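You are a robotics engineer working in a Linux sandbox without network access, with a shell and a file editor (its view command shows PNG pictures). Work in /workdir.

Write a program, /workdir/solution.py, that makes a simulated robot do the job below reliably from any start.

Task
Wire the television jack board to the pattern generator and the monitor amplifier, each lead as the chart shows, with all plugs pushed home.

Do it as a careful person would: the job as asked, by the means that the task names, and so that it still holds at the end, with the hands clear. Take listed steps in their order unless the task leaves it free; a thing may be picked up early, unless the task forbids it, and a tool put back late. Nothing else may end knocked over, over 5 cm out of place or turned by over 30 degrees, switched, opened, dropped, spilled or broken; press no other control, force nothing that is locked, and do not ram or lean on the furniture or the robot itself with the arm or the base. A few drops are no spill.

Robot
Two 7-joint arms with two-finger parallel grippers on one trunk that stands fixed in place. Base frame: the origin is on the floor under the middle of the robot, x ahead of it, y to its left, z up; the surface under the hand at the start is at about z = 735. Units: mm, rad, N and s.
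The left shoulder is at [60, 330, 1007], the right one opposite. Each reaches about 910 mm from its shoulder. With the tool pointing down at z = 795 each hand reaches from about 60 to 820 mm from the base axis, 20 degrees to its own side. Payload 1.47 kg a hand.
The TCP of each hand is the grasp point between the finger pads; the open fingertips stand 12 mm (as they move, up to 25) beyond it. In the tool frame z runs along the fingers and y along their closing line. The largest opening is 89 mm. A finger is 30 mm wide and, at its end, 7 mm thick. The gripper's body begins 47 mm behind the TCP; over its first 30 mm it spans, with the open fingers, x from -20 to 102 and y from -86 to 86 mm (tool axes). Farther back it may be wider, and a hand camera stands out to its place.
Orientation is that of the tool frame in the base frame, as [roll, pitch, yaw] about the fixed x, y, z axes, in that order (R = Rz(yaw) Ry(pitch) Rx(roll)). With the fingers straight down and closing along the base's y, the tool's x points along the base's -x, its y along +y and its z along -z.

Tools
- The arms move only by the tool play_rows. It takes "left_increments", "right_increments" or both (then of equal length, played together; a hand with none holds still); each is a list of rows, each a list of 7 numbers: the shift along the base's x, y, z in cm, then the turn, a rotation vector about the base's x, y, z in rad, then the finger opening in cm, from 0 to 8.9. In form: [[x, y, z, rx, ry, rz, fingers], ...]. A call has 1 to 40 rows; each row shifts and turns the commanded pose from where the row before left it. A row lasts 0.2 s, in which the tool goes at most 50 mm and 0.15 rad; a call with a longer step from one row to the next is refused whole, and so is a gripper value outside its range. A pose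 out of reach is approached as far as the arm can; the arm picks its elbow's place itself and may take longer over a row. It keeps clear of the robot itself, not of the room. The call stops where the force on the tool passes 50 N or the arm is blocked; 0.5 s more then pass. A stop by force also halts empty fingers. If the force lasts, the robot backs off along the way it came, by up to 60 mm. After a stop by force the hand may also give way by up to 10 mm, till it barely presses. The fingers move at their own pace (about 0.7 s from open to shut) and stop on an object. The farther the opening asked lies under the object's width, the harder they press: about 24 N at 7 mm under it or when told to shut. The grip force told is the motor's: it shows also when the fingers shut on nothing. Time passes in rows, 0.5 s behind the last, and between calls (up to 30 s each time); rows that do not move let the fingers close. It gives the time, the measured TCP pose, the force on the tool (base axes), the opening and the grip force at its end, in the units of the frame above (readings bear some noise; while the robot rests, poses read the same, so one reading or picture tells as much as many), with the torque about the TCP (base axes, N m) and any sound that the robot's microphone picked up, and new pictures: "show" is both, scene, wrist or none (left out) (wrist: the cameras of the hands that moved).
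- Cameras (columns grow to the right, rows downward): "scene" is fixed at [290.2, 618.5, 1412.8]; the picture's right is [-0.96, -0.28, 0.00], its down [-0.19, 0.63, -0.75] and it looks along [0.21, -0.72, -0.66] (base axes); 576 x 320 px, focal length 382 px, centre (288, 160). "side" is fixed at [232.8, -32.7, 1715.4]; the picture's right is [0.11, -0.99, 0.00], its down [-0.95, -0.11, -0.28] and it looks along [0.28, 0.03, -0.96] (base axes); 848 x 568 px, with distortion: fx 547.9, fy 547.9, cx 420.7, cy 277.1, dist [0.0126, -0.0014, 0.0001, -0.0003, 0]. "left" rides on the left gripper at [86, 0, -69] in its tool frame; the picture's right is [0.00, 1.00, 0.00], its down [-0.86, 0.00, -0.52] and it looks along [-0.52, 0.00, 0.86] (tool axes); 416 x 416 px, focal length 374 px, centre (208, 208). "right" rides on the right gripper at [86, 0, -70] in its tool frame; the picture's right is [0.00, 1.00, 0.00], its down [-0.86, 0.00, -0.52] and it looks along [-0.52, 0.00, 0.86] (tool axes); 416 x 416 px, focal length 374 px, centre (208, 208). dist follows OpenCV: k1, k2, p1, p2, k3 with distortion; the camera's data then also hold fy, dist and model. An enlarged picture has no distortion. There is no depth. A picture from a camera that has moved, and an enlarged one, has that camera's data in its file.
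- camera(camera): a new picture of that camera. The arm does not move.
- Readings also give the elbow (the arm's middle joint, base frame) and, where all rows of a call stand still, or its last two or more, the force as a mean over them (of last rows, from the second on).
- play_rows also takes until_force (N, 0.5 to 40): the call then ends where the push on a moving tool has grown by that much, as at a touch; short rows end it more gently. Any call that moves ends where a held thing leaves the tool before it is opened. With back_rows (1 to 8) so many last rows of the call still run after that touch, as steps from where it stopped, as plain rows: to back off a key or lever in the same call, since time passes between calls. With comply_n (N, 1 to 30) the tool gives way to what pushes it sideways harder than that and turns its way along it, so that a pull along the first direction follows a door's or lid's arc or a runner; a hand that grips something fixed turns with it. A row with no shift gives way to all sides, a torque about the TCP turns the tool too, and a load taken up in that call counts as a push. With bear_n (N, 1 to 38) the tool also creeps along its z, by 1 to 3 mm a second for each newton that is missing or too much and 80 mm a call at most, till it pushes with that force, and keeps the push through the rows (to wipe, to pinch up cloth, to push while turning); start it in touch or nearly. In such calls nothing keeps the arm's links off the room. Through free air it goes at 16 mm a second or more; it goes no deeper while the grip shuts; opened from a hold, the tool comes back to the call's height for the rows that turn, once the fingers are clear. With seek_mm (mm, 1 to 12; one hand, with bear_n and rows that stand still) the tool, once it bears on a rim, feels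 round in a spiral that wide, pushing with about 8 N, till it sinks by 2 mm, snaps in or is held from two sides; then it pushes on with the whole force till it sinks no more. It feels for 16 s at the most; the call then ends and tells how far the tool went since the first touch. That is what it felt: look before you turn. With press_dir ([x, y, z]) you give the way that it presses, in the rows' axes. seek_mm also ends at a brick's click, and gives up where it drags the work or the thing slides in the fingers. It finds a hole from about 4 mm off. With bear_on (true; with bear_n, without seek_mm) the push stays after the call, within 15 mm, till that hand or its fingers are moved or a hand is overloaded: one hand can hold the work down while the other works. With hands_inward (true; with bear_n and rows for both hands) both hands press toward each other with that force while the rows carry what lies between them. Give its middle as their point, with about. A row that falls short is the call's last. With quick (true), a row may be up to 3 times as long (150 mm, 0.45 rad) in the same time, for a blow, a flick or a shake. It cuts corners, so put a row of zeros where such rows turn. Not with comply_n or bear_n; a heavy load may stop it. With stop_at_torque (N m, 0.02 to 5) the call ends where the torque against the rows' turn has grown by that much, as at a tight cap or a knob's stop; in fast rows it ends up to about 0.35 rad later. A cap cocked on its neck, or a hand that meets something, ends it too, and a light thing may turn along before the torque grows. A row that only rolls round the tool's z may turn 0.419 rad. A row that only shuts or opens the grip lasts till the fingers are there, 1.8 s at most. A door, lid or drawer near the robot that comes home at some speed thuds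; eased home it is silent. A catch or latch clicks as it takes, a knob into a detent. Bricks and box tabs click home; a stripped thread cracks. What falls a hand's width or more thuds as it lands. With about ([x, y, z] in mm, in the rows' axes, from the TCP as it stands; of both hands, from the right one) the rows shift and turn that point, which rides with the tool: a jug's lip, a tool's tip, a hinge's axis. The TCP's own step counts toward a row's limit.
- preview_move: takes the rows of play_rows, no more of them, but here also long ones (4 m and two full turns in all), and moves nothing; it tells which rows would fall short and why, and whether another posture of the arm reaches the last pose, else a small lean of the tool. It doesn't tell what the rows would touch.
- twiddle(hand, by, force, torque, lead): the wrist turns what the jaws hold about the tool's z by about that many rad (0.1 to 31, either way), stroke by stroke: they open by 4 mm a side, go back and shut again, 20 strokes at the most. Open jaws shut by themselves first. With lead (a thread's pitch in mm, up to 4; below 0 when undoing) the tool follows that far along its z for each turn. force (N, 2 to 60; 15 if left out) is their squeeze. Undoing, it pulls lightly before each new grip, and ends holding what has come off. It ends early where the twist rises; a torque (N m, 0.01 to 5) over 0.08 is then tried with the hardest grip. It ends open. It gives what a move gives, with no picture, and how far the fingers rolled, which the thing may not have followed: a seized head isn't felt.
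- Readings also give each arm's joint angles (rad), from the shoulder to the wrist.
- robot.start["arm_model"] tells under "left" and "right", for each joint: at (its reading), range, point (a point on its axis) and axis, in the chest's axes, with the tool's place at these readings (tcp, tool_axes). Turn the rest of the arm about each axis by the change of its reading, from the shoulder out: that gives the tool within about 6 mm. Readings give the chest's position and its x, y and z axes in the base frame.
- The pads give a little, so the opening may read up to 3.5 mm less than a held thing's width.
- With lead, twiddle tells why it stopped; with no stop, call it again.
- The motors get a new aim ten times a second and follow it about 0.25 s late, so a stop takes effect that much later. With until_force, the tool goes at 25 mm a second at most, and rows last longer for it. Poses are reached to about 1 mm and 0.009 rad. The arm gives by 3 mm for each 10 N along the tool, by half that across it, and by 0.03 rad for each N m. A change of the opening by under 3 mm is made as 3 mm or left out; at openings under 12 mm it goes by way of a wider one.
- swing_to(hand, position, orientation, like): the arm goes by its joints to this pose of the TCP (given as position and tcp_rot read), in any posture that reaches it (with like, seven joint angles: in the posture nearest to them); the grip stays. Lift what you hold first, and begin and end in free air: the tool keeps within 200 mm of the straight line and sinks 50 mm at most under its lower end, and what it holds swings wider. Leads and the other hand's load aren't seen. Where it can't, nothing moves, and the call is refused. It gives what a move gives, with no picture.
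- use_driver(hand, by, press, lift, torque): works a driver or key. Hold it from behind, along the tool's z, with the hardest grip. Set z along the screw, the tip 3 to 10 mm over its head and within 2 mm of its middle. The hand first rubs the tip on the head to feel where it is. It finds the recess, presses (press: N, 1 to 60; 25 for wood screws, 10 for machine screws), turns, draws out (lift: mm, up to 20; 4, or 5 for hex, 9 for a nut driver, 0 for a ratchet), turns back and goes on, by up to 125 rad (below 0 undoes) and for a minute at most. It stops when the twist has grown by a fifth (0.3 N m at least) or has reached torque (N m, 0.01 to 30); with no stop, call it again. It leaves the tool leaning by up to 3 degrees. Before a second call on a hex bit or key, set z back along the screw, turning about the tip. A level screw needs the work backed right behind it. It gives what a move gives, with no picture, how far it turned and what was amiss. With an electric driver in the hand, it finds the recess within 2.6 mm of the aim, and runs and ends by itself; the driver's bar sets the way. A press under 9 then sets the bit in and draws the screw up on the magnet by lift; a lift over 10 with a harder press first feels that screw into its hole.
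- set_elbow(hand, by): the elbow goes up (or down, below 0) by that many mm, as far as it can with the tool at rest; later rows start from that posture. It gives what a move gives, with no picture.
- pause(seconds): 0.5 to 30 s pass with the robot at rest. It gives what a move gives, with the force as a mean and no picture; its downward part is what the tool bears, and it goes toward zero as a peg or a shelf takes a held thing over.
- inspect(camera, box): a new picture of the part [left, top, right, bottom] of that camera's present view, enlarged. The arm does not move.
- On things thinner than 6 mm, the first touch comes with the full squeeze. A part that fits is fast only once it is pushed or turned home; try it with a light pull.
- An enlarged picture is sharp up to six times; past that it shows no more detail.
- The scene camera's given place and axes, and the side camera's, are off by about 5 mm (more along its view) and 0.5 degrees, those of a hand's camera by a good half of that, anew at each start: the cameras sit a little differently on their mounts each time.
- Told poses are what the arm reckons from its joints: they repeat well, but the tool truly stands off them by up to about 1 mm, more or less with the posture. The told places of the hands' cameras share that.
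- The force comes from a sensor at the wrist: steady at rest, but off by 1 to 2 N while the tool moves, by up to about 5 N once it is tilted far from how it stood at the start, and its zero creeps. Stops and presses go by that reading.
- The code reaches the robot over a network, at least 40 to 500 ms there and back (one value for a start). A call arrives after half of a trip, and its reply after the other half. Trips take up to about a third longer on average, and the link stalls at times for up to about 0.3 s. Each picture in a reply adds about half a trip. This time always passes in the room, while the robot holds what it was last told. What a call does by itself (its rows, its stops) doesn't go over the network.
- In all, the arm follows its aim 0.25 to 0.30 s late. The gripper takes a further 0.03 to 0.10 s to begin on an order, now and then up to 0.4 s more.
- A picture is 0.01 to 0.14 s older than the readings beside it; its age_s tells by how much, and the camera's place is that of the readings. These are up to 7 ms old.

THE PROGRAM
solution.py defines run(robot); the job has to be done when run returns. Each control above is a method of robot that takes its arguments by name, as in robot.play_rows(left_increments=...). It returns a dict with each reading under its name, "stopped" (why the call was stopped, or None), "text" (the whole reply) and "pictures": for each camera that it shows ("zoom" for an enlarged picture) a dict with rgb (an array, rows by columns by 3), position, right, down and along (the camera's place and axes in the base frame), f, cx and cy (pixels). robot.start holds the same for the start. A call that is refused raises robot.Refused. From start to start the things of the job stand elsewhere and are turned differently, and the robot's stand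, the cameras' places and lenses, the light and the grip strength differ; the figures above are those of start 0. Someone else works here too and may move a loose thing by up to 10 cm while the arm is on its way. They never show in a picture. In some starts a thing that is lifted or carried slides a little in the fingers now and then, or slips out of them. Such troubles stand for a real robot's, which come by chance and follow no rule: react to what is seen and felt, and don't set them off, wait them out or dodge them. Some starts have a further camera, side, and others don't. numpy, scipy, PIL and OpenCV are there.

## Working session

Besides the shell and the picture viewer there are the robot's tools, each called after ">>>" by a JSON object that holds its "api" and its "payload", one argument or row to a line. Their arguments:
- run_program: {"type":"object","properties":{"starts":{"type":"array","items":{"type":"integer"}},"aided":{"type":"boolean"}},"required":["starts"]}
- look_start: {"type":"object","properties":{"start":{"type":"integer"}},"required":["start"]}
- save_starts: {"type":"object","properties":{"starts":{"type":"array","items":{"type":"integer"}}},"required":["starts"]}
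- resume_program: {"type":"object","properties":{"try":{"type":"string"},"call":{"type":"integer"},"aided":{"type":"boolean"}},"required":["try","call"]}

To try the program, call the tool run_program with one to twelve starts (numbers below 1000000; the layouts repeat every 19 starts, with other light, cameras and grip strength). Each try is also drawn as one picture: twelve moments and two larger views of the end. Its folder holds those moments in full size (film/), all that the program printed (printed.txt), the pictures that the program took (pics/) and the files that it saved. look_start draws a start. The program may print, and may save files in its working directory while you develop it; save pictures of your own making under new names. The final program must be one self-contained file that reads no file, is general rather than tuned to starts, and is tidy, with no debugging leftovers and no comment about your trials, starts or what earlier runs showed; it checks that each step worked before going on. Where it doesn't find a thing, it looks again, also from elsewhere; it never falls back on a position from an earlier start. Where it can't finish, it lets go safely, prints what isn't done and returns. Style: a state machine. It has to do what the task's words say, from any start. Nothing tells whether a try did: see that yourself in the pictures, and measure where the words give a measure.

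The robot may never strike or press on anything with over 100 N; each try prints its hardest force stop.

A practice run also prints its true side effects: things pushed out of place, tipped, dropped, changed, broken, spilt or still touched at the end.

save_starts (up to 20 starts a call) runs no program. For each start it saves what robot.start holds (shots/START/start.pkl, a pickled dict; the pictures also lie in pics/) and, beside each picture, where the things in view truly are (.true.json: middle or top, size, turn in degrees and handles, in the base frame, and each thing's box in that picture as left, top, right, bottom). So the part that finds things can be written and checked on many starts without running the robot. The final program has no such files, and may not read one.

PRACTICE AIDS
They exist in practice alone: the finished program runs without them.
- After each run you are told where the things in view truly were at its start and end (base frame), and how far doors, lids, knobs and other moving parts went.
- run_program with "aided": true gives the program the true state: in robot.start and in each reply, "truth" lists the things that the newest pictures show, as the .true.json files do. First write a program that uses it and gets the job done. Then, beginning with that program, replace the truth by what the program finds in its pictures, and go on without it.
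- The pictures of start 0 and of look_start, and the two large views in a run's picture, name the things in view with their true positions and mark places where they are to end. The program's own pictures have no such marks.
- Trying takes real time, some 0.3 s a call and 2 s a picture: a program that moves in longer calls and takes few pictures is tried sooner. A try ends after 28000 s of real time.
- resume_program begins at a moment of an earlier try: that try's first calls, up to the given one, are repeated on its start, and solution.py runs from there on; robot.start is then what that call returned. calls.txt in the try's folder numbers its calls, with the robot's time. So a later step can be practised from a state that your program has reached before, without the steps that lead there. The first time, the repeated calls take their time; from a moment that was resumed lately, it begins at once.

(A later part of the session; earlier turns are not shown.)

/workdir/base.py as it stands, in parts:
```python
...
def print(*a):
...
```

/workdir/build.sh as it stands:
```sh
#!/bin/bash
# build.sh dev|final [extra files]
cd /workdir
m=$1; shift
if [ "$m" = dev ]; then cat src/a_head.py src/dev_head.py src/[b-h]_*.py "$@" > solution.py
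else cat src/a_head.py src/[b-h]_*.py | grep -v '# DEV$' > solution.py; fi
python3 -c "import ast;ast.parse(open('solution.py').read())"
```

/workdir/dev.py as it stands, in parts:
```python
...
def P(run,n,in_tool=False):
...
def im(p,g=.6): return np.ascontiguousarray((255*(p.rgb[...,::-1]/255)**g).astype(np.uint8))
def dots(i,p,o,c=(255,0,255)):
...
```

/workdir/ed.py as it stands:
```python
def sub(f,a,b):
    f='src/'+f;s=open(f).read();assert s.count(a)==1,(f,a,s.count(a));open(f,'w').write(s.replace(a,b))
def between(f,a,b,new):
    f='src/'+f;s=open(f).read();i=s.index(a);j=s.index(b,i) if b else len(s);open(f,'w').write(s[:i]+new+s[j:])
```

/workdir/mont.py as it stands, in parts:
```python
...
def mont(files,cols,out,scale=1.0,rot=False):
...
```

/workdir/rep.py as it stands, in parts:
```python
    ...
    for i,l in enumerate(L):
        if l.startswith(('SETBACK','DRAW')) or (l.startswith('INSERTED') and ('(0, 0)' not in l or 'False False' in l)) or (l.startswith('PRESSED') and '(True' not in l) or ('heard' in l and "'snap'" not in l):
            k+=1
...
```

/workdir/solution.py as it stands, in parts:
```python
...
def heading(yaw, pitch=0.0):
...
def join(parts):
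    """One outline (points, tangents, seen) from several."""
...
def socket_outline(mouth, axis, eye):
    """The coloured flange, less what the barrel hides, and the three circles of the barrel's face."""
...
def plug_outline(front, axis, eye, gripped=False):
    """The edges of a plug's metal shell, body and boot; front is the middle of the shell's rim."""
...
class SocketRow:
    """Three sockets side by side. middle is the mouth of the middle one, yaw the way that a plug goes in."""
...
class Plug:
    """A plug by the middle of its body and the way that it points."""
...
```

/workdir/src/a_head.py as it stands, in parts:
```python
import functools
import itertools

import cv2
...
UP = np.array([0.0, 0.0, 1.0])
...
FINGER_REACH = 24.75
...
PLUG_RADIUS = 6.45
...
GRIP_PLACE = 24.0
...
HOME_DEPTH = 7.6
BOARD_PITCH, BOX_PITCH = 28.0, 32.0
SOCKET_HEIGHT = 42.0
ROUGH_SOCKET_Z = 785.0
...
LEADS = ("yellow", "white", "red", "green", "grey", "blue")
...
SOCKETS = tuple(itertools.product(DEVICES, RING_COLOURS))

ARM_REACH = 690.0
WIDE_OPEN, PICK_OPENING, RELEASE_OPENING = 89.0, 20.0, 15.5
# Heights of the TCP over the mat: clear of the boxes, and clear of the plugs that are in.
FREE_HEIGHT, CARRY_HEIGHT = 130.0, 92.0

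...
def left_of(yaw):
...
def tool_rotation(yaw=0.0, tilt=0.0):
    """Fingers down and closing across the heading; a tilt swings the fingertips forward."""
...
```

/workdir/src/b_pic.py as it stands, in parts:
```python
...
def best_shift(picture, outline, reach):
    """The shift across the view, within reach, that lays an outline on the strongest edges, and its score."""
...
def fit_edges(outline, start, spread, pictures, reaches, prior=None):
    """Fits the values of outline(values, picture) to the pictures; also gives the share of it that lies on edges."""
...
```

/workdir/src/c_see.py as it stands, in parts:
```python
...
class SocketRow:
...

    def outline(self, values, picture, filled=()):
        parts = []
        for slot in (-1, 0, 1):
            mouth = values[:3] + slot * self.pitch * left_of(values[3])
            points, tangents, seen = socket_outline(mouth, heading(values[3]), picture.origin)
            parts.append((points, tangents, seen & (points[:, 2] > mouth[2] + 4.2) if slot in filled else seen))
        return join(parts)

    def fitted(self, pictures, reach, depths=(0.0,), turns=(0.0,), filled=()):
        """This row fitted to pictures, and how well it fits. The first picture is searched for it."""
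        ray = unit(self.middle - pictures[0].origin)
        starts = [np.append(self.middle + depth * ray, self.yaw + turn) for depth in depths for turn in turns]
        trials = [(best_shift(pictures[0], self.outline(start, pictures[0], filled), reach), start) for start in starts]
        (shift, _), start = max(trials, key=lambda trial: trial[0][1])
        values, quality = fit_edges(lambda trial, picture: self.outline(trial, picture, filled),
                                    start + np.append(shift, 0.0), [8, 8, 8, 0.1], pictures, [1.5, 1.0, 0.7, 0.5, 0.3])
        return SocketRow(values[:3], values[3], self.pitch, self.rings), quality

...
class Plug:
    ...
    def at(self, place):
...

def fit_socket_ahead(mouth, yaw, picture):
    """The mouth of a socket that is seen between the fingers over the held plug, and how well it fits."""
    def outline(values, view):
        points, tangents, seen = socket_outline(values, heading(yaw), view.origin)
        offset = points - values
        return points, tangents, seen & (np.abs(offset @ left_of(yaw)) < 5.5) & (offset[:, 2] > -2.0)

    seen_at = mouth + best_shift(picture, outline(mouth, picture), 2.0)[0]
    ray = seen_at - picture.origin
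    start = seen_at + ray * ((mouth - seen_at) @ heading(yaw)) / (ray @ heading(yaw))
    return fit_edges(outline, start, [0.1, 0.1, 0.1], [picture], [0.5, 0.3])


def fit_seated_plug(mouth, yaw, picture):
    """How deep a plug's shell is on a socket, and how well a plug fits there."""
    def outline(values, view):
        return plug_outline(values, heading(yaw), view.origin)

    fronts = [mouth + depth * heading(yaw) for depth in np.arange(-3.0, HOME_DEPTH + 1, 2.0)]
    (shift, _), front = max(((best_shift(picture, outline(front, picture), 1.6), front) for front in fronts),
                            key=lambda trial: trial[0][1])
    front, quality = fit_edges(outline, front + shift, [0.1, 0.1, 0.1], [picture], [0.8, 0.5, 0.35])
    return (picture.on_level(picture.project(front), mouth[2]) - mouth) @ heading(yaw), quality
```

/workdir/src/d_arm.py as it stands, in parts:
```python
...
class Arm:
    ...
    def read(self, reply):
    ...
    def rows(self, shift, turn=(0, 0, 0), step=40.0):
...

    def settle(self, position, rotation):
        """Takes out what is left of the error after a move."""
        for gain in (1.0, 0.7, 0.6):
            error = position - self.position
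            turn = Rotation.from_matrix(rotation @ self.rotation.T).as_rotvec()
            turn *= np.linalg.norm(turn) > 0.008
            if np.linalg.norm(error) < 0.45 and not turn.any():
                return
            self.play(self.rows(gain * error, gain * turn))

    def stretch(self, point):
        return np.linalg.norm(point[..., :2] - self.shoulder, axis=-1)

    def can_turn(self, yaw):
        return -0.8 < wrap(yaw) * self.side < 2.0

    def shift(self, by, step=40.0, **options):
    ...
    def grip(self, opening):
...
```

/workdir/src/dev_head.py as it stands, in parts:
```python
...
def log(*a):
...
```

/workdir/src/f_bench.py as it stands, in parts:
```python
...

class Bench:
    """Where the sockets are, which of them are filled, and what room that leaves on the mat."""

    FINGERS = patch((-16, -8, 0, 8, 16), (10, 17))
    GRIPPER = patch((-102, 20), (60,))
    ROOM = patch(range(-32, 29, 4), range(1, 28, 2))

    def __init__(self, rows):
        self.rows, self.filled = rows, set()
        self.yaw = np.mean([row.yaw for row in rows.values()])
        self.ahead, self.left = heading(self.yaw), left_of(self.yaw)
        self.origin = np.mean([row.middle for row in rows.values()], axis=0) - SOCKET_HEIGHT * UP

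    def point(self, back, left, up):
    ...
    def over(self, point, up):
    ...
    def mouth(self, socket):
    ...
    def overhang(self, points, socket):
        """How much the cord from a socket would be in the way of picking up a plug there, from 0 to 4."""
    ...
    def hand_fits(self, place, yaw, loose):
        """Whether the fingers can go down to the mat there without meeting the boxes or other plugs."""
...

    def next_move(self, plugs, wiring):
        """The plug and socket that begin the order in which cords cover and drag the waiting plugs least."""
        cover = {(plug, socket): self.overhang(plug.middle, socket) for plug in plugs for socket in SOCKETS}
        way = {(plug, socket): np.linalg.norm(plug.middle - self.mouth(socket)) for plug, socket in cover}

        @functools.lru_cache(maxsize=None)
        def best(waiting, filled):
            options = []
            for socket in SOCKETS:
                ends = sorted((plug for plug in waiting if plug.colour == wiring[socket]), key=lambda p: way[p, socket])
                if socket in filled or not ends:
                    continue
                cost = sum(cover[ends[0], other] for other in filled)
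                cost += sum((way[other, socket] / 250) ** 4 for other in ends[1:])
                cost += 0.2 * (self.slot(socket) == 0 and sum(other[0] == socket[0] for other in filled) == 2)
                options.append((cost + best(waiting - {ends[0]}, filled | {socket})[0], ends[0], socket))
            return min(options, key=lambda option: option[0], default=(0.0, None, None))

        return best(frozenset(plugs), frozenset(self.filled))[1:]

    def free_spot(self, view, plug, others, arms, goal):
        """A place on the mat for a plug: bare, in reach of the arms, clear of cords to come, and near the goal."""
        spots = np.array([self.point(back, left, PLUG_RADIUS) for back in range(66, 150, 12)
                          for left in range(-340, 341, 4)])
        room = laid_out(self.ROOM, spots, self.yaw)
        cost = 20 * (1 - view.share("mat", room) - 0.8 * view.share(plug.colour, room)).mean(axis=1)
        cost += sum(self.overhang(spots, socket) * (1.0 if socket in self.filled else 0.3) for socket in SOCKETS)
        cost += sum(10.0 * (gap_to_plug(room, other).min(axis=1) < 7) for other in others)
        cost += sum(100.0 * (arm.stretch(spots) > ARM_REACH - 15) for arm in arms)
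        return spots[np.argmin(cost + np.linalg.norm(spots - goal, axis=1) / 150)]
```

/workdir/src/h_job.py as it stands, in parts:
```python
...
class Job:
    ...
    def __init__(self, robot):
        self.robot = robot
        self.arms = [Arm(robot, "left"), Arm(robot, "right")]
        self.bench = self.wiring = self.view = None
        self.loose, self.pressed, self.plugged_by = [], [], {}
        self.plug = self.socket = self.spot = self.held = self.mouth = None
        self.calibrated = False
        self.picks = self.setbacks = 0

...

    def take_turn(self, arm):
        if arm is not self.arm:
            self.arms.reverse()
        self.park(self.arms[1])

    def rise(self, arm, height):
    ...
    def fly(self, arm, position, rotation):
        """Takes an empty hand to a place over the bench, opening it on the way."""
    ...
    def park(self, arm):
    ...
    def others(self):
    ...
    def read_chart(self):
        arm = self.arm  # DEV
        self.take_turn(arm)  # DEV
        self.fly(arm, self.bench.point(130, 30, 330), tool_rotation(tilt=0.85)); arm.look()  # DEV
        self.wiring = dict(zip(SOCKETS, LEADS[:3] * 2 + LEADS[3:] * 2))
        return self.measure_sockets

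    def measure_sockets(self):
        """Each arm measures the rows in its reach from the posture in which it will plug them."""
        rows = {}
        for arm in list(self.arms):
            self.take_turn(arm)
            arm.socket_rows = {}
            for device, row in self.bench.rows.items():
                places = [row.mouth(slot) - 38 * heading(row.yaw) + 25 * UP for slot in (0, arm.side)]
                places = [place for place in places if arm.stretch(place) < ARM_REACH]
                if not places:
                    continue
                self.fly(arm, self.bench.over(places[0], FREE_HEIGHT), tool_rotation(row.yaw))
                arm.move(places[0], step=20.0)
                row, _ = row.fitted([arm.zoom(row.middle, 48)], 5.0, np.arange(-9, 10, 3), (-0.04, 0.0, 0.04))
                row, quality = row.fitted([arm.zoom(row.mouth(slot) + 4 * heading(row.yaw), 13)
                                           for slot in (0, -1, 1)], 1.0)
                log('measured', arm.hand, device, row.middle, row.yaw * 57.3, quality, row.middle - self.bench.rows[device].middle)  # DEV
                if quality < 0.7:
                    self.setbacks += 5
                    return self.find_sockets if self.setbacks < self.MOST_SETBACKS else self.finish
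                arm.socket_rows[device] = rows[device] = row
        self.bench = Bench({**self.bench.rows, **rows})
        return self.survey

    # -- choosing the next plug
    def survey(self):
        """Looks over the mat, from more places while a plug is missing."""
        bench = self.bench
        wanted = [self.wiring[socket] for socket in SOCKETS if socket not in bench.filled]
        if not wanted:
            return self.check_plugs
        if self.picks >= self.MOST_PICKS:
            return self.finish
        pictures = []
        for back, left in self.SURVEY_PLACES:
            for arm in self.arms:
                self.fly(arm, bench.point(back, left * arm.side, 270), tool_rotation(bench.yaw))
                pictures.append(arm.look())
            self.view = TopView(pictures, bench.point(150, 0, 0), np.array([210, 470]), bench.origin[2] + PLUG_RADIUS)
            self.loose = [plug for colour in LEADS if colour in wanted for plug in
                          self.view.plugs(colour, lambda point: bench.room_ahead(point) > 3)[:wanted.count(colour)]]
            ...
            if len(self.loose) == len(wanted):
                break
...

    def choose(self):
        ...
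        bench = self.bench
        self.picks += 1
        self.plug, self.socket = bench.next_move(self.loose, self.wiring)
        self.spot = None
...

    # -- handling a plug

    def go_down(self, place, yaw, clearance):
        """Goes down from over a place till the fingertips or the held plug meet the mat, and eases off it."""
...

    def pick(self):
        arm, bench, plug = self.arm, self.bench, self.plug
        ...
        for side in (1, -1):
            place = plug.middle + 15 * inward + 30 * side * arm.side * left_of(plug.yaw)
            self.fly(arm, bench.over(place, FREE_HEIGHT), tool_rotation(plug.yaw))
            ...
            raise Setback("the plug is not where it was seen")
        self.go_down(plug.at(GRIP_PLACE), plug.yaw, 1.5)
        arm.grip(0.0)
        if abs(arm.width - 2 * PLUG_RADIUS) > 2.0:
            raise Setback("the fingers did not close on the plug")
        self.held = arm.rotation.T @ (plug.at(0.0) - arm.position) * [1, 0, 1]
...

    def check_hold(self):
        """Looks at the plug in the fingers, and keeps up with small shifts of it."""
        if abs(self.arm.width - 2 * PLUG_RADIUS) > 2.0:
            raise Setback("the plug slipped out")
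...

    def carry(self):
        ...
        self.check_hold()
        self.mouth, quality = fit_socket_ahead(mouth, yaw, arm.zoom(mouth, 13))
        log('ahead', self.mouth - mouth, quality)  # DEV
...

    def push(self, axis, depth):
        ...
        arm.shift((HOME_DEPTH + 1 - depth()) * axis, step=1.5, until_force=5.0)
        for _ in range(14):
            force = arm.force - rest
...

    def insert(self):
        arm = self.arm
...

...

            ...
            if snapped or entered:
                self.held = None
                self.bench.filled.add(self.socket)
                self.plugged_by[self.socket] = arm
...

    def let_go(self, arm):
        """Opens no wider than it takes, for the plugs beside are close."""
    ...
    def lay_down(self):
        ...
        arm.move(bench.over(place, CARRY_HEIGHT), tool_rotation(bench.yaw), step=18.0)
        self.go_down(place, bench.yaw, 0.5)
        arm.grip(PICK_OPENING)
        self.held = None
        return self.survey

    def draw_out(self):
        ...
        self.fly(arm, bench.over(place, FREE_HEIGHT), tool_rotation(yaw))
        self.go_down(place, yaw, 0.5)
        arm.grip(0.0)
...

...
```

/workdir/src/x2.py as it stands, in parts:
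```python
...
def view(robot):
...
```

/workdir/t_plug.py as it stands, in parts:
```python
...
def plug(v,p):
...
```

```bash
cd /workdir && python3 - <<'E'
from ed import *
sub('f_bench.py','class Bench:','''class Plan:
    """An order of work, judged by the lane (the place across the bench) in which each end of each lead lies.

    An end is a Plug on the mat or a filled socket. on_top holds the pairs of leads whose first lies across the second.
    """

    def __init__(self, wiring, lanes, on_top, cost=0.0, moves=()):
        self.wiring, self.lanes, self.on_top, self.cost, self.moves = wiring, lanes, on_top, cost, moves
        self.waiting = [end for end in lanes if end not in wiring]
        self.spans = {colour: [] for colour in LEADS}
        for end, lane in lanes.items():
            self.spans[wiring.get(end) or end.colour].append(lane)

    def cover(self, lane):
        """How far a lane lies inside the strip over which a cord hangs on its way down from a socket."""
        depth = 0.0
        for end, start in self.lanes.items():
            if end in self.wiring:
                span = self.spans[self.wiring[end]]
                veer = 0.3 * (sum(span) / len(span) - start)
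                depth = max(depth, 24 + abs(veer) - abs(lane - start - veer))
        return depth

    def moved(self, plug, end, lane):
        lanes = dict(self.lanes)
        start = lanes.pop(plug)
        lanes[end] = lane
        cost, on_top = self.cover(start) / 20 + abs(lane - start) / 1000, set(self.on_top)
        for colour, span in self.spans.items():
            crossed = sum((other - start) * (other - lane) < 0 for other in span)
            if colour != plug.colour and crossed:
                cost += 0.1 + 0.6 * (min(span) < start < max(span))
                if crossed == 1:
                    cost += 4.0 * ((colour, plug.colour) in on_top)
                    on_top.add((plug.colour, colour))
        cost += sum(((lanes[other] - lane) / 270) ** 4 for other in self.waiting
                    if other is not plug and other.colour == plug.colour)
        return Plan(self.wiring, lanes, frozenset(on_top), self.cost + cost, self.moves + ((plug, end, lane),))

    def filling(self, plug, socket, lane):
        """This plan, then laying aside the plugs that the new cord would cover, then the plug into the socket."""
        plan, after = self, self.moved(plug, socket, lane)
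        for other in after.waiting:
            start = after.lanes[other]
            if after.cover(start) > 4 >= self.cover(start):
                taken = [plan.lanes[end] for end in plan.waiting if end is not other]
                aside = next((spot for step in range(8, 300, 8) for spot in (start - step, start + step)
                              if abs(spot) < 330 and all(abs(spot - used) > 34 for used in taken)
                              and after.cover(spot - 6) == after.cover(spot + 6) == 0), start)
                plan = plan.moved(other, other, aside) if aside != start else plan
                plan = Plan(plan.wiring, plan.lanes, plan.on_top, plan.cost + (1.0 if aside != start else 5.0), plan.moves)
        return after if plan is self else plan.moved(plug, socket, lane)

    def completed(self, empty):
        """The best way found to fill the empty sockets, which are given with their lanes."""
        plans = [self]
        for _ in self.waiting:
            longer = {}
            for plan, (socket, lane) in itertools.product(plans, empty.items()):
                plugs = [plug for plug in plan.waiting if plug.colour == self.wiring[socket]]
                if plugs and socket not in plan.lanes:
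                    new = plan.filling(min(plugs, key=lambda plug: abs(plan.lanes[plug] - lane)), socket, lane)
                    state = frozenset(new.lanes.items()), new.on_top
                    if state not in longer or new.cost < longer[state].cost:
                        longer[state] = new
            plans = sorted(longer.values(), key=lambda plan: plan.cost)[:BEAM]
        return plans[0]

BEAM=300
class Bench:''')
between('f_bench.py','    def next_move','    def free_spot','''    def lane(self, point):
        return float((point - self.origin) @ self.left)

    def plan(self, plugs, wiring):
        lanes = {plug: self.lane(plug.middle) for plug in plugs}
        lanes.update({socket: self.lane(self.mouth(socket)) for socket in SOCKETS if socket in self.filled})
        return Plan(wiring, lanes, self.on_top)

    def next_move(self, plugs, wiring):
        """The plug to take next, its socket (or the plug again, if it is only to be laid aside) and its new lane."""
        empty = {socket: self.lane(self.mouth(socket)) for socket in SOCKETS if socket not in self.filled}
        return self.plan(plugs, wiring).completed(empty).moves[0]

''')
sub('f_bench.py','self.rows, self.filled = rows, set()','self.rows, self.filled, self.on_top = rows, set(), frozenset()')
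sub('a_head.py','import functools\n','')
E
./build.sh dev; cat > t_plan.py <<'E'
from dev import *
import solution as S,time
R=lambda y,p,r:S.SocketRow([584,y,786],0,p,dict(zip(r,(1,0,-1))))
o=('yellow','white','red')
B=S.Bench({'GENERATOR':R(173,32,o),'AV IN':R(30,28,o),'AV OUT':R(-71,28,o),'MONITOR':R(-214,32,('white','red','yellow'))})
W=dict(zip(S.SOCKETS,S.LEADS[:3]*2+S.LEADS[3:]*2))
pl=[S.Plug(c,[522,272-108*i-d,752],0) for i,c in enumerate('red yellow grey green white blue'.split()) for d in (0,44)]
for S.BEAM in (30,100,300,1000,5000):
    t=time.time();p=B.plan(pl,W).completed({s:B.lane(B.mouth(s)) for s in S.SOCKETS})
    print(S.BEAM,'%.2f %.1fs'%(p.cost,time.time()-t),' '.join('%s%d>%s%d'%(a.colour,a.middle[1],'*' if a is e else '',l+B.origin[1]) for a,e,l in p.moves))
E
python3 t_plan.py
```

```text
30 15.04 0.3s green-52>-43 yellow164>*308 red228>141 yellow120>205 grey12>-71 white-160>30 green-96>*96 blue-268>-99 white-204>*-244 blue-312>-214 white-204>*-276 green-96>-246 grey56>-182 yellow164>58 red272>2 white-204>173
100 9.26 0.9s green-52>-43 yellow164>205 grey12>-71 grey56>*24 yellow120>58 red228>141 white-160>173 grey56>*0 white-204>30 green-96>-246 blue-268>-214 grey56>-182 blue-312>-99 red272>2
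300 9.26 2.3s green-52>-43 yellow164>205 grey12>-71 grey56>*24 yellow120>58 white-160>173 grey56>*0 white-204>30 green-96>-246 blue-268>-214 grey56>-182 red228>141 blue-312>-99 red272>2
1000 9.26 6.5s green-52>-43 yellow164>205 grey12>-71 grey56>*24 yellow120>58 white-160>173 grey56>*0 white-204>30 green-96>-246 blue-268>-214 grey56>-182 red228>141 blue-312>-99 red272>2
5000 9.26 27.0s green-52>-43 yellow164>205 grey12>-71 grey56>*24 yellow120>58 white-160>173 grey56>*0 white-204>30 green-96>-246 blue-268>-214 grey56>-182 red228>141 blue-312>-99 red272>2
```

```bash
cd /workdir && python3 - <<'E'
from ed import *
between('f_bench.py','class Plan:','BEAM=300','''Plan = collections.namedtuple("Plan", "cost moves lanes on_top")


class Planner:
    """Orders the work so that cords neither hang over waiting plugs nor hook round each other.

    It reckons with lanes, the places across the bench, of the leads' ends: plugs on the mat and filled sockets.
    on_top holds the pairs of leads of which the first has been laid across the second.
    """

    def __init__(self, wiring, socket_lanes):
        self.wiring, self.socket_lanes, self.on_top = wiring, socket_lanes, frozenset()
        self.final_spans = self.spans(socket_lanes)

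    def spans(self, lanes):
        spans = collections.defaultdict(list)
        for end, lane in lanes.items():
            spans[self.wiring.get(end) or end.colour].append(lane)
        return spans

    def cover(self, lane, sockets, spans=None):
        """How much the cords, which veer toward their other ends, hang over a lane on their way down from sockets."""
        total = 0.0
        for socket in sockets:
            span, start = (spans or self.final_spans)[self.wiring[socket]], self.socket_lanes[socket]
            veer = 0.3 * (sum(span) / len(span) - start)
            total += min(max(24 + abs(veer) - abs(lane - start - veer), 0.0) / 15, 1.0)
        return total

    def start(self, plugs, filled):
        return Plan(0.0, (), {**plugs, **{socket: self.socket_lanes[socket] for socket in filled}}, self.on_top)

    def move(self, plan, plug, socket, lane):
        """A plan with one more move: a plug into a socket, or (with None for it) to another lane on the mat."""
        spans, lanes, on_top = self.spans(plan.lanes), dict(plan.lanes), set(plan.on_top)
        start = lanes.pop(plug)
        cost = 3 * self.cover(start, lanes.keys() & self.wiring.keys(), spans) + (socket is None)
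        cost += sum(((lanes[end] - lane) / 260) ** 6 for end in lanes
                    if end not in self.wiring and end.colour == plug.colour)
        for colour, span in spans.items():
            crossed = sum((other - start) * (other - lane) < 0 for other in span) if colour != plug.colour else 0
            cost += 0.6 * (crossed > 0 and min(span) < start < max(span))
            if crossed == 1:
                cost += 4.0 * ((colour, plug.colour) in on_top)
                on_top.add((plug.colour, colour))
        lanes[socket or plug] = lane
        return Plan(plan.cost + cost, plan.moves + ((plug, socket, lane),), lanes, frozenset(on_top))

    def fill(self, plan, plug, socket):
        """A plan that goes on to lay aside the plugs that a socket's cord would cover, and then fills the socket."""
        filled = [socket] + [end for end in plan.lanes if end in self.wiring]
        waiting = [end for end in plan.lanes if end not in self.wiring]
        for other in waiting:
            start = plan.lanes[other]
            if other is plug or self.cover(start, [socket]) < 0.3:
                continue
            free = [lane for lane in range(-330, 331, 10) if self.cover(lane, filled) < 0.05
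                    and all(abs(lane - plan.lanes[end]) > 34 for end in waiting if end is not other)]
            if free:
                lane = min(free, key=lambda lane: abs(lane - start) / 100 + self.cover(lane, SOCKETS))
                plan = self.move(plan, other, None, lane)
        return self.move(plan, plug, socket, self.socket_lanes[socket])

    def best_plan(self, plugs, filled):
        """A beam search over the orders in which the plugs, given with their lanes, can fill the empty sockets."""
        plans = [self.start(plugs, filled)]
        for _ in plugs:
            longer = {}
            for plan, (socket, lane) in itertools.product(plans, self.socket_lanes.items()):
                ends = [plug for plug in plugs if plug in plan.lanes and plug.colour == self.wiring[socket]]
                if ends and socket not in plan.lanes:
                    new = self.fill(plan, min(ends, key=lambda plug: abs(plan.lanes[plug] - lane)), socket)
                    state = frozenset(new.lanes.items()), new.on_top
                    if state not in longer or new.cost < longer[state].cost:
                        longer[state] = new
            plans = sorted(longer.values(), key=lambda plan: plan.cost)[:BEAM]
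        return plans[0]

''')
between('f_bench.py','    def plan(','    def free_spot','')
sub('a_head.py','import itertools\n','import collections\nimport itertools\n')
E
./build.sh dev; cat > t_plan.py <<'E'
from dev import *
import solution as S,time
R=lambda y,p,r:S.SocketRow([584,y,786],0,p,dict(zip(r,(1,0,-1))))
o=('yellow','white','red')
B=S.Bench({'GENERATOR':R(173,32,o),'AV IN':R(30,28,o),'AV OUT':R(-71,28,o),'MONITOR':R(-214,32,('white','red','yellow'))})
W=dict(zip(S.SOCKETS,S.LEADS[:3]*2+S.LEADS[3:]*2))
pl=[S.Plug(c,[522,272-108*i-d,752],0) for i,c in enumerate('red yellow grey green white blue'.split()) for d in (0,44)]
for S.BEAM in (30,100,300,1000,5000):
    t=time.time();p=S.Planner(W,{s:B.lane(B.mouth(s)) for s in S.SOCKETS}).best_plan({p:B.lane(p.middle) for p in pl},[])
    print(S.BEAM,'%.2f %.1fs'%(p.cost,time.time()-t),' '.join('%s%d>%s%d'%(a.colour,a.middle[1],'*' if e is None else '',l+B.origin[1]) for a,e,l in p.moves))
E
python3 t_plan.py
```

```text
30 17.70 0.3s white-160>*-350 grey12>-182 green-96>*-10 green-52>-43 grey56>-71 yellow164>205 yellow120>58 red228>141 blue-268>-99 white-204>*-270 blue-312>-214 green-96>-246 red272>2 white-204>30 white-160>173
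100 17.70 0.8s white-160>*-350 grey12>-182 green-96>*-10 green-52>-43 grey56>-71 yellow164>205 yellow120>58 blue-268>-99 white-204>*-270 blue-312>-214 green-96>-246 white-204>30 red228>141 white-160>173 red272>2
300 8.77 2.1s yellow164>205 green-52>*-30 green-96>*-350 grey12>-71 grey56>*309 white-160>30 yellow120>58 white-204>173 grey56>-182 blue-268>-214 blue-312>-99 red228>141 red272>2 green-96>-246 green-52>-43
1000 8.77 5.9s yellow164>205 green-52>*-30 green-96>*-350 grey12>-71 grey56>*309 white-160>30 yellow120>58 white-204>173 grey56>-182 blue-268>-214 blue-312>-99 red228>141 red272>2 green-96>-246 green-52>-43
5000 8.77 21.9s yellow164>205 green-52>*-30 green-96>*-350 grey12>-71 grey56>*309 white-160>30 yellow120>58 white-204>173 grey56>-182 blue-268>-214 blue-312>-99 red228>141 red272>2 green-96>-246 green-52>-43
```

```bash
cd /workdir && python3 - <<'E'
from ed import *
between('f_bench.py','    def fill(','BEAM=300','''    def fillings(self, plan, plug, socket):
        """The plans that go on to fill a socket: at once, or after laying aside a plug that its cord would cover."""
        direct = self.move(plan, plug, socket, self.socket_lanes[socket])
        yield direct
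        spans, filled = self.spans(direct.lanes), direct.lanes.keys() & self.wiring.keys()
        waiting = {end: lane for end, lane in plan.lanes.items() if end not in self.wiring}
        for other, start in waiting.items():
            if other is not plug and self.cover(start, [socket], spans) > 0.3:
                free = [lane for lane in start + np.arange(-96, 97, 8) if self.cover(lane, filled, spans) < 0.05
                        and all(abs(lane - waiting[end]) > 34 for end in waiting if end is not other)]
                if free:
                    lane = min(free, key=lambda lane: abs(lane - start) / 100 + self.cover(lane, SOCKETS))
                    yield self.move(self.move(plan, other, None, lane), plug, socket, self.socket_lanes[socket])

    def outlook(self, plan):
        spans, filled = self.spans(plan.lanes), plan.lanes.keys() & self.wiring.keys()
        return plan.cost + 2 * sum(self.cover(plan.lanes[plug], filled, spans) for plug in plan.lanes.keys() - filled)

    def best_plan(self, plugs, filled):
        """A beam search over the orders in which the plugs, given with their lanes, can fill the empty sockets."""
        plans = [self.start(plugs, filled)]
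        for _ in plugs:
            longer = []
            for plan, (socket, lane) in itertools.product(plans, self.socket_lanes.items()):
                ends = [plug for plug in plugs if plug in plan.lanes and plug.colour == self.wiring[socket]]
                if ends and socket not in plan.lanes:
                    longer += self.fillings(plan, min(ends, key=lambda plug: abs(plan.lanes[plug] - lane)), socket)
            cheapest = {}
            for plan in sorted(longer, key=lambda plan: plan.cost):
                cheapest.setdefault((frozenset(plan.lanes.items()), plan.on_top), plan)
            plans = sorted(cheapest.values(), key=self.outlook)[:BEAM]
        return plans[0]

''')
E
./build.sh dev; sed -i 's/,5000)/)/' t_plan.py; python3 t_plan.py
```

```text
30 2.17 0.2s green-52>-43 grey12>-71 yellow164>205 grey56>*0 yellow120>58 white-160>30 white-204>173 green-96>-246 grey56>-182 red228>141 red272>2 blue-268>-214 blue-312>-99
100 2.17 0.8s green-52>-43 grey12>-71 yellow164>205 grey56>*0 yellow120>58 white-160>30 white-204>173 green-96>-246 grey56>-182 red228>141 red272>2 blue-268>-214 blue-312>-99
300 2.17 2.0s green-52>-43 grey12>-71 yellow164>205 grey56>*0 yellow120>58 white-160>30 white-204>173 green-96>-246 grey56>-182 red228>141 red272>2 blue-268>-214 blue-312>-99
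1000 2.17 6.3s green-52>-43 grey12>-71 yellow164>205 grey56>*0 yellow120>58 white-160>30 white-204>173 green-96>-246 grey56>-182 red228>141 red272>2 blue-268>-214 blue-312>-99
```

```bash
cd /workdir && cat > t_st.py <<'E'
import sys,re,glob,numpy as np
num=lambda s:[float(x) for x in re.findall(r'-?\d+\.?\d*',s)]
for d in sorted(glob.glob('runs/%s*'%sys.argv[1])):
    L=open(d+'/log.txt').read().splitlines();rows={'l':[],'r':[]};o=[];j=[]
    for i,l in enumerate(L):
        if l.startswith('measured'): rows[l[9]].append(num(l)[:3])
        if l.startswith('lying'):
            t=next((m for m in L[i:i+9] if 'stopped in row' in m),None)
            if t:
                p=num(t)[1:4];z=min(rows[t[0]],key=lambda r:abs(r[1]-p[1]))[2]
                o.append('%s%.1f/%.1f'%(t[0],z-p[2],p[2]-num(l)[2]))
        if l.startswith('JUDGE'): j.append('%s:%.1f/%.1f'%(L[i-1].split()[-1],*num(l)[-2:]))
    print(d,' '.join(o));print('   ',' '.join(j))
E
python3 t_st.py 010
```

```text
runs/010_start0 l16.7/18.2 r16.6/20.6 r16.8/20.3 r16.7/18.8 r16.4/19.6 r16.8/19.8 l16.9/19.1 r13.0/23.0 l16.8/18.9 l16.7/18.2 l16.6/18.1 r16.1/19.3 r15.7/22.2 r15.9/19.8
    59:7.0/0.9 68:7.8/0.9 77:7.7/0.9 90:7.8/0.8 103:7.7/0.9 112:7.5/0.8 121:7.8/0.8 130:7.9/0.9 139:8.5/0.9 148:8.9/0.8 157:8.8/0.7 166:9.6/0.6 167:9.2/0.5 168:9.6/0.6 169:9.5/0.6 170:9.8/0.6 171:9.0/0.8 172:9.1/0.7 173:9.1/0.8 174:8.1/0.9 175:8.3/0.9 176:8.5/0.9 177:8.1/0.9 178:8.2/0.9
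runs/010_start1 l16.7/19.1 l16.6/19.7 r16.3/20.7 l16.7/19.5 l16.7/19.3 r12.9/24.1 r12.8/23.4 l16.5/19.8 l17.0/18.7 l17.0/19.0 r16.1/19.7 r16.5/20.5 r16.2/19.8
    62:7.2/0.9 71:7.1/0.9 80:7.8/0.8 89:7.7/0.9 98:7.8/0.8 111:7.8/0.8 120:7.7/0.9 129:7.5/0.8 138:7.7/0.9 147:8.1/0.9 156:8.2/0.9 165:8.7/0.9 166:9.0/0.9 167:8.7/0.9 168:8.2/0.9 169:8.3/0.9 170:8.3/0.9 171:7.8/0.9 172:8.0/0.9 173:8.4/0.8 174:8.1/0.9 175:8.2/0.9 176:8.2/0.9 177:8.0/0.9
runs/010_start2 l16.2/19.3 l16.5/20.6
    51:8.1/0.7 60:7.5/0.9
runs/010_start3 l16.0/18.7 r16.5/20.2 r17.1/19.0 r16.9/18.5 l16.3/19.5 r13.4/23.2 l16.6/19.0 l16.4/17.7 l16.3/19.4 r13.3/22.8 r13.5/22.8 r13.4/22.7 r13.5/23.9 r16.9/19.0 r16.9/19.2 r6.7/29.6 r12.1/24.7 r17.0/19.3 r13.4/23.4 r13.6/23.6
    66:7.1/0.8 75:7.8/0.8 84:7.8/0.8 93:7.9/0.9 102:7.5/0.8 115:7.6/0.9 124:8.1/0.9 133:8.2/0.9 158:8.2/0.9 167:8.0/0.9 185:8.0/0.9 198:7.7/0.9 199:7.6/0.9 200:8.4/0.9 201:8.2/0.9 202:7.9/0.9 203:7.8/0.9 204:7.7/0.9 205:7.7/0.9 206:7.6/0.8 207:8.2/0.9 208:8.5/0.9 209:8.5/0.9 210:8.8/0.9
```

```bash
cd /workdir && grep -E "^(ahead|INSERTED|measured)" runs/010_start0/log.txt | cut -c1-100; python3 -c "
from dev import *
import solution as S
ims=[]
for n,m in ((68,[584.25,-42.95,787.7]),(167,None),(166,[584.3,-98.95,787.7]),(170,[584.3,-98.95,787.7])):
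    p=P('010_start0',n);i=im(p)
    if m:
        m=np.array(m);dots(i,p,S.socket_outline(m,S.heading(0),p.origin));dots(i,p,S.plug_outline(m+[7.6,0,0],S.heading(0),p.origin),(0,255,255))
    ims.append(i)
mont(ims,4,'v/a.png',1,True)"
```

```text
measured left GENERATOR [583.85 172.81 786.  ] -0.27 0.99 [-0.17 -0.55  0.06]
measured left AV IN [583.49  29.67 786.01] -0.26 1.00 [-0.05 -0.5   0.13]
measured left AV OUT [583.18 -70.25 785.65] -0.38 1.00 [-1.59  1.95 -1.9 ]
measured right GENERATOR [584.2  172.22 787.12] 0.17 0.71 [ 0.18 -1.14  1.18]
measured right AV IN [584.25  29.32 787.63] 0.25 1.00 [ 0.7  -0.85  1.76]
measured right AV OUT [584.18 -70.97 787.56] 0.17 0.99 [-0.58  1.23  0.02]
measured right MONITOR [ 584.11 -213.94  787.68] 0.14 1.00 [ 0.2   1.21 -0.73]
ahead [-0.01 -0.34 -0.  ] 1.00
INSERTED ('GENERATOR', 'VIDEO') True True (0, 0) [ 6.01 -0.1   0.83] [-3.  -0.6 -2.9]
ahead [-0.06  0.1  -0.09] 0.89
INSERTED ('AV OUT', 'VIDEO') True True (0, 0) [ 8.99  0.11 -0.74] [-2.3  1.6 -2.1]
ahead [-0.04  0.11  0.18] 0.97
INSERTED ('AV OUT', 'L') True True (0, 0) [ 8.09  0.32 -0.46] [-2.4  1.3 -1.2]
ahead [ 0.02 -0.09 -0.19] 0.98
INSERTED ('AV IN', 'L') True True (0, 0) [7.25 0.15 0.34] [-1.8  1.9 -2.5]
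ahead [-0.04 -0.27 -0.06] 0.90
INSERTED ('GENERATOR', 'L') True True (0, 0) [7.   0.06 0.21] [-2.9 -0.6 -2.6]
ahead [-0.01 -0.04  0.23] 0.96
INSERTED ('MONITOR', 'L') True True (0, 0) [ 8.11  0.15 -0.43] [-2.1  0.3 -1.2]
ahead [0.   0.02 0.  ] 0.90
INSERTED ('AV IN', 'VIDEO') True True (0, 0) [ 7.4  -0.13  0.1 ] [-3.4 -1.3 -2.7]
ahead [-0.01 -0.55  0.44] 0.99
INSERTED ('GENERATOR', 'R') True True (0, 0) [6.61 0.17 0.27] [-3.  -0.7 -2.8]
ahead [0.03 0.1  0.73] 1.00
INSERTED ('AV IN', 'R') True True (0, 0) [ 6.81 -0.19  0.32] [-2.4 -1.  -2.7]
ahead [-0.04 -0.27  1.3 ] 1.00
INSERTED ('MONITOR', 'R') True True (0, 0) [ 8.16  0.1  -0.61] [-2.   1.1 -1.3]
ahead [-0.04 -0.26  1.54] 1.00
INSERTED ('MONITOR', 'VIDEO') True True (0, 0) [10.19 -0.25 -1.96] [-3.   1.4 -1.9]
ahead [-0.01 -0.33  2.04] 1.00
INSERTED ('AV OUT', 'R') True True (0, 0) [ 8.57  0.2  -0.57] [-2.8  0.1  0.6]
```

View /workdir/v/a.png

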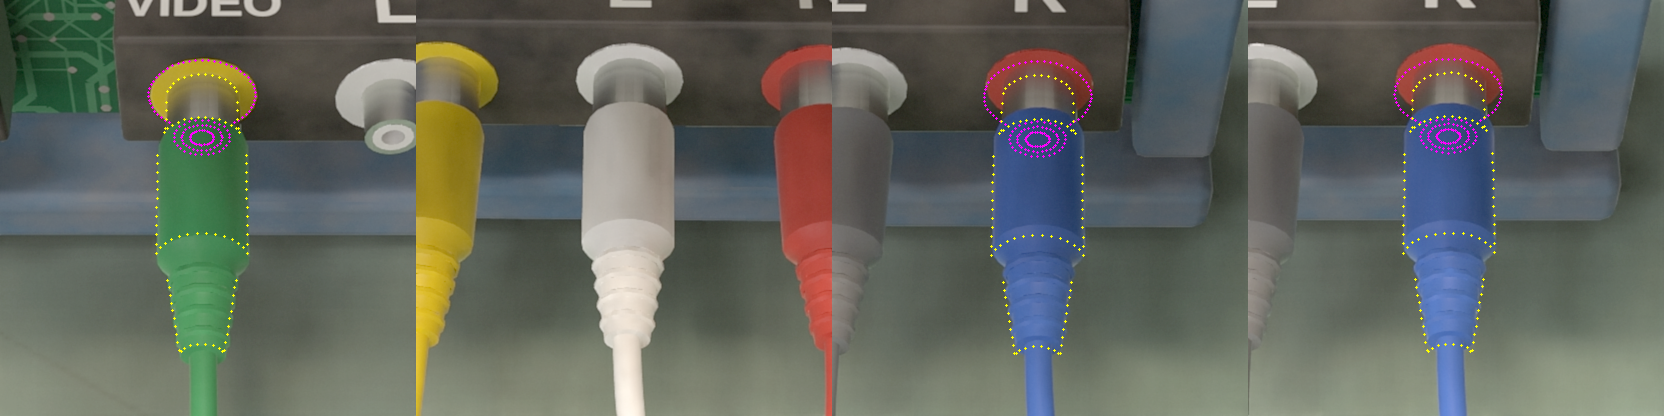

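```bash
cd /workdir && python3 - <<'E'
from ed import *
sub('f_bench.py','BEAM=300\n','\n')
sub('f_bench.py','[:BEAM]','[:60]')
sub('f_bench.py','self.rows, self.filled, self.on_top = rows, set(), frozenset()','self.rows, self.filled = rows, set()')
sub('f_bench.py','np.linalg.norm(spots - goal, axis=1) / 150','np.linalg.norm(spots - goal, axis=1) / 40')
sub('f_bench.py','cost += sum(self.overhang(spots, socket) * (1.0 if socket in self.filled else 0.3) for socket in SOCKETS)','cost += sum(self.overhang(spots, socket) for socket in self.filled)')
sub('a_head.py','ARM_REACH = 690.0','ARM_REACH = 700.0')
sub('a_head.py','SOCKET_HEIGHT = 42.0','SOCKET_HEIGHT = 41.4')
between('c_see.py','def fit_socket_ahead','def fit_seated_plug','''def fit_socket(mouth, yaw, picture, filled=False):
    """A socket's mouth by its upper part, which shows over a held or a seated plug, and how well it fits."""
    def outline(values, view):
        points, tangents, seen = socket_outline(values, heading(yaw), view.origin)
        ahead, left, up = np.array([heading(yaw), left_of(yaw), UP]) @ (points - values).T
        return points, tangents, seen & (up > -2.0) & (ahead > 1.0 if filled else np.abs(left) < 5.5)

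    seen_at = mouth + best_shift(picture, outline(mouth, picture), 2.5)[0]
    ray = seen_at - picture.origin
    start = seen_at + ray * ((mouth - seen_at) @ heading(yaw)) / (ray @ heading(yaw))
    return fit_edges(outline, seen_at if filled else start, [0.1, 0.1, 0.1], [picture], [0.5, 0.3])


''')
sub('c_see.py','    fronts = [mouth + depth','    mouth0 = mouth  # DEV\n    mouth, _ = fit_socket(mouth, yaw, picture, filled=True)\n    log("flange", mouth - mouth0, _)  # DEV\n    fronts = [mouth + depth')
sub('c_see.py','''    def outline(self, values, picture, filled=()):
        parts = []
        for slot in (-1, 0, 1):
            mouth = values[:3] + slot * self.pitch * left_of(values[3])
            points, tangents, seen = socket_outline(mouth, heading(values[3]), picture.origin)
            parts.append((points, tangents, seen & (points[:, 2] > mouth[2] + 4.2) if slot in filled else seen))
        return join(parts)
''','''    def outline(self, values, picture):
        return join([socket_outline(values[:3] + slot * self.pitch * left_of(values[3]), heading(values[3]),
                                    picture.origin) for slot in (-1, 0, 1)])
''')
sub('c_see.py','turns=(0.0,), filled=()):','turns=(0.0,)):')
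sub('c_see.py','self.outline(start, pictures[0], filled)','self.outline(start, pictures[0])')
sub('c_see.py','''fit_edges(lambda trial, picture: self.outline(trial, picture, filled),
                                    start + np.append(shift, 0.0), [8, 8, 8, 0.1], pictures, [1.5, 1.0, 0.7, 0.5, 0.3])''','''fit_edges(self.outline, start + np.append(shift, 0.0), [8, 8, 8, 0.1], pictures,
                                    [1.5, 1.0, 0.7, 0.5, 0.3])''')
sub('h_job.py','fit_socket_ahead','fit_socket')
sub('d_arm.py','''    def settle(''','''    def swing(self, position, rotation):
        """Goes to a place in free air with the elbow on top: that posture reaches farthest, and repeats."""
        ahead, left = position[:2] - self.shoulder
        inward = float(np.arctan2(-self.side * left, ahead))
        angles = Rotation.from_matrix(rotation @ self.twist.T).as_euler("xyz")
        try:
            self.read(self.robot.swing_to(hand=self.hand, position=(position - self.offset).tolist(),
                                          orientation=angles.tolist(), like=[inward, 0.3, 0.0, 1.8, 0.0, 1.2, -2.6]))
            log('swing', self.hand, self.reply['t'], self.position, self.reply[self.hand + '_joint angles'], self.stopped)  # DEV
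        except self.robot.Refused:
            import sys; log('REFUSED swing', sys.exc_info()[1])  # DEV
            self.move(position, rotation)

    def settle(''')
sub('d_arm.py','return -0.8 < wrap','return -0.6 < wrap')
sub('h_job.py','''    def take_turn(self, arm):
        if arm is not self.arm:
            self.arms.reverse()
        self.park(self.arms[1])
''','''    def take_turn(self, arm, place):
        """Parks the other arm, and brings this one into its working posture high over the mat, toward a place."""
        if arm is not self.arm:
            self.arms.reverse()
        self.park(self.arms[1])
        self.rise(arm, SURVEY_HEIGHT)
        above = self.bench.point(110, self.bench.lane(place), SURVEY_HEIGHT)
        above[1] = arm.side * min(arm.side * above[1], 170.0)
        arm.swing(above, tool_rotation())
''')
sub('a_head.py','''# Heights of the TCP over the mat: clear of the boxes, and clear of the plugs that are in.
FREE_HEIGHT, CARRY_HEIGHT = 130.0, 92.0''','''# Heights of the TCP over the mat: for a wide view, clear of the boxes, and clear of the plugs that are in.
SURVEY_HEIGHT, FREE_HEIGHT, CARRY_HEIGHT = 270.0, 130.0, 92.0''')
sub('h_job.py','left * arm.side, 270), tool_rotation(bench.yaw)','left * arm.side, SURVEY_HEIGHT), tool_rotation(bench.yaw)')
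sub('h_job.py','        self.take_turn(arm)  # DEV','        self.take_turn(arm, self.bench.origin)  # DEV')
sub('h_job.py','''            self.take_turn(arm)
            arm.socket_rows = {}
            for device, row in self.bench.rows.items():''','''            self.take_turn(arm, self.bench.origin)
            arm.socket_rows = {}
            for device, row in sorted(self.bench.rows.items(), key=lambda item: -arm.stretch(item[1].middle)):''')
sub('h_job.py','''        self.bench = Bench({**self.bench.rows, **rows})
''','''        self.bench = Bench({**self.bench.rows, **rows})
        self.planner = Planner(self.wiring, {socket: self.bench.lane(self.bench.mouth(socket)) for socket in SOCKETS})
''')
sub('h_job.py','self.bench = self.wiring = self.view = None','self.bench = self.wiring = self.planner = self.view = None')
sub('h_job.py','''                places = [row.mouth(slot) - 38 * heading(row.yaw) + 25 * UP for slot in (0, arm.side)]
                places = [place for place in places if arm.stretch(place) < ARM_REACH]
                if not places:
                    continue
                self.fly(arm, self.bench.over(places[0], FREE_HEIGHT), tool_rotation(row.yaw))
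                arm.move(places[0], step=20.0)
''','''                place = row.middle - 38 * heading(row.yaw) + 25 * UP
                if arm.stretch(place) > ARM_REACH:
                    continue
                self.fly(arm, self.bench.over(place, FREE_HEIGHT), tool_rotation(row.yaw))
                arm.move(place, step=20.0)
''')
between('h_job.py','        self.plug, self.socket = bench.next_move','    # -- handling a plug','''        lanes = {plug: bench.lane(plug.middle) for plug in self.loose}
        self.plug, self.socket, lane = self.planner.best_plan(lanes, bench.filled).moves[0]
        place, target = self.plug.at(GRIP_PLACE), bench.point(GRIP_PLACE - HOME_DEPTH, lane, 0)
        pluggers = [arm for arm in self.arms
                    if self.socket and self.socket[0] in arm.socket_rows and arm.stretch(target) < ARM_REACH]
        pickers = [arm for arm in self.arms if arm.stretch(place) < ARM_REACH and arm.can_turn(self.plug.yaw)]
        log('CHOSE', self.plug.colour, self.plug.middle, self.socket, target, [a.hand for a in pickers], [a.hand for a in pluggers])  # DEV
        if not pickers or not bench.hand_fits(place, self.plug.yaw, self.others()):
            return self.draw_out
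        arm = min(pickers, key=lambda arm: (arm not in pluggers, max(arm.stretch(place), arm.stretch(target))))
        self.spot = None
        if arm not in pluggers:
            goal = bench.point(66, (lane + 2 * lanes[self.plug]) / 3 if self.socket else lane, 0)
            self.spot = bench.free_spot(self.view, self.plug, self.others(), [arm] + pluggers, goal)
            log('spot', self.spot)  # DEV
        self.take_turn(arm, place)
        return self.pick

    def note_move(self, place):
        """Tells the planner across which leads the held plug has been carried."""
        plan = self.planner.start({plug: self.bench.lane(plug.middle) for plug in self.loose}, self.bench.filled)
        self.planner.on_top = self.planner.move(plan, self.plug, None, self.bench.lane(place)).on_top
        self.held = None

''')
sub('h_job.py','''                self.held = None
                self.bench.filled.add''','''                self.note_move(self.mouth)
                self.bench.filled.add''')
sub('h_job.py','''        arm.grip(PICK_OPENING)
        self.held = None
''','''        arm.grip(PICK_OPENING)
        self.note_move(self.spot)
''')
sub('h_job.py','''        self.take_turn(arm)
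        self.fly(arm, bench.over(place, FREE''','''        self.take_turn(arm, place)
        self.fly(arm, bench.over(place, FREE''')
sub('h_job.py','''            self.take_turn(arm)
            for socket''','''            self.take_turn(arm, self.bench.origin)
            for socket''')
between('h_job.py','    def go_down','    def pick','''    def go_down(self, place, yaw):
        """Goes down from over a place till the hand touches; gives the fingertips' height over the mat."""
        arm, bench, rotation = self.arm, self.bench, tool_rotation(yaw)
        if arm.opening > PICK_OPENING:
            arm.opening = PICK_OPENING
            arm.move(bench.over(place, FREE_HEIGHT - 10), rotation, step=15.0)
        arm.move(bench.over(place, FINGER_REACH + 19), rotation, step=12.0)
        arm.settle(bench.over(place, FINGER_REACH + 19), rotation, 1.0)
        arm.shift(-25 * UP, step=2.0, until_force=4.0)
        row = min(arm.socket_rows.values(), key=lambda row: np.linalg.norm(row.middle - place))
        return arm.position[2] - FINGER_REACH - (row.middle[2] - SOCKET_HEIGHT)

''')
sub('d_arm.py','def settle(self, position, rotation):','def settle(self, position, rotation, tolerance=0.5):')
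sub('d_arm.py','< 0.45 and not','< tolerance and not')
sub('h_job.py','place = plug.middle + 15 * inward + 30 * side * arm.side * left_of(plug.yaw)','place = plug.middle + 10 * inward + 30 * side * np.cross(UP, inward)')
sub('h_job.py','''        self.go_down(plug.at(GRIP_PLACE), plug.yaw, 1.5)
        arm.grip(0.0)
        if abs(arm.width - 2 * PLUG_RADIUS) > 2.0:
''','''        height = self.go_down(plug.at(GRIP_PLACE), plug.yaw)
        log('touch', height)  # DEV
        if height > 4.2:
            return self.draw_out
        if height < 1.5:
            arm.shift(1.0 * UP)
        arm.grip(0.0)
        if not arm.holds_plug():
            self.let_go(arm)
            if height > 1.5:
                return self.draw_out
''')
sub('h_job.py','if abs(self.arm.width - 2 * PLUG_RADIUS) > 2.0:','if not self.arm.holds_plug():')
sub('d_arm.py','    def stretch(','''    def holds_plug(self):
        return -0.4 < self.width - 2 * PLUG_RADIUS < 1.2

    def stretch(''')
sub('h_job.py','self.go_down(place, bench.yaw, 0.5)','self.go_down(place, bench.yaw)')
sub('h_job.py','self.go_down(place, yaw, 0.5)','self.go_down(place, yaw)')
between('h_job.py','        for _ in range(14):','    def insert','''        aim = arm.position.copy()
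        for _ in range(14):
            force = arm.force - rest
            thrust, entered = -force @ axis, depth() > 2.0
            log('     depth %.1f' % depth(), force)  # DEV
            if "snap" in arm.heard or thrust > (27.0 if entered else 11.0) or depth() > HOME_DEPTH + 4.0:
                break
            step = (2.5 if entered else 1.2) * axis + np.clip(0.2 * (force + thrust * axis), -1.0, 1.0)
            aim += step
            arm.shift(step)
        snapped = "snap" in arm.heard
        arm.shift(arm.position - aim)
        return snapped, entered

''')
E
./build.sh dev; sed -i "s/l.startswith(('SETBACK','DRAW'))/l.startswith(('SETBACK','DRAW','REFUSED'))/" rep.py
```

```text
(no output)
```

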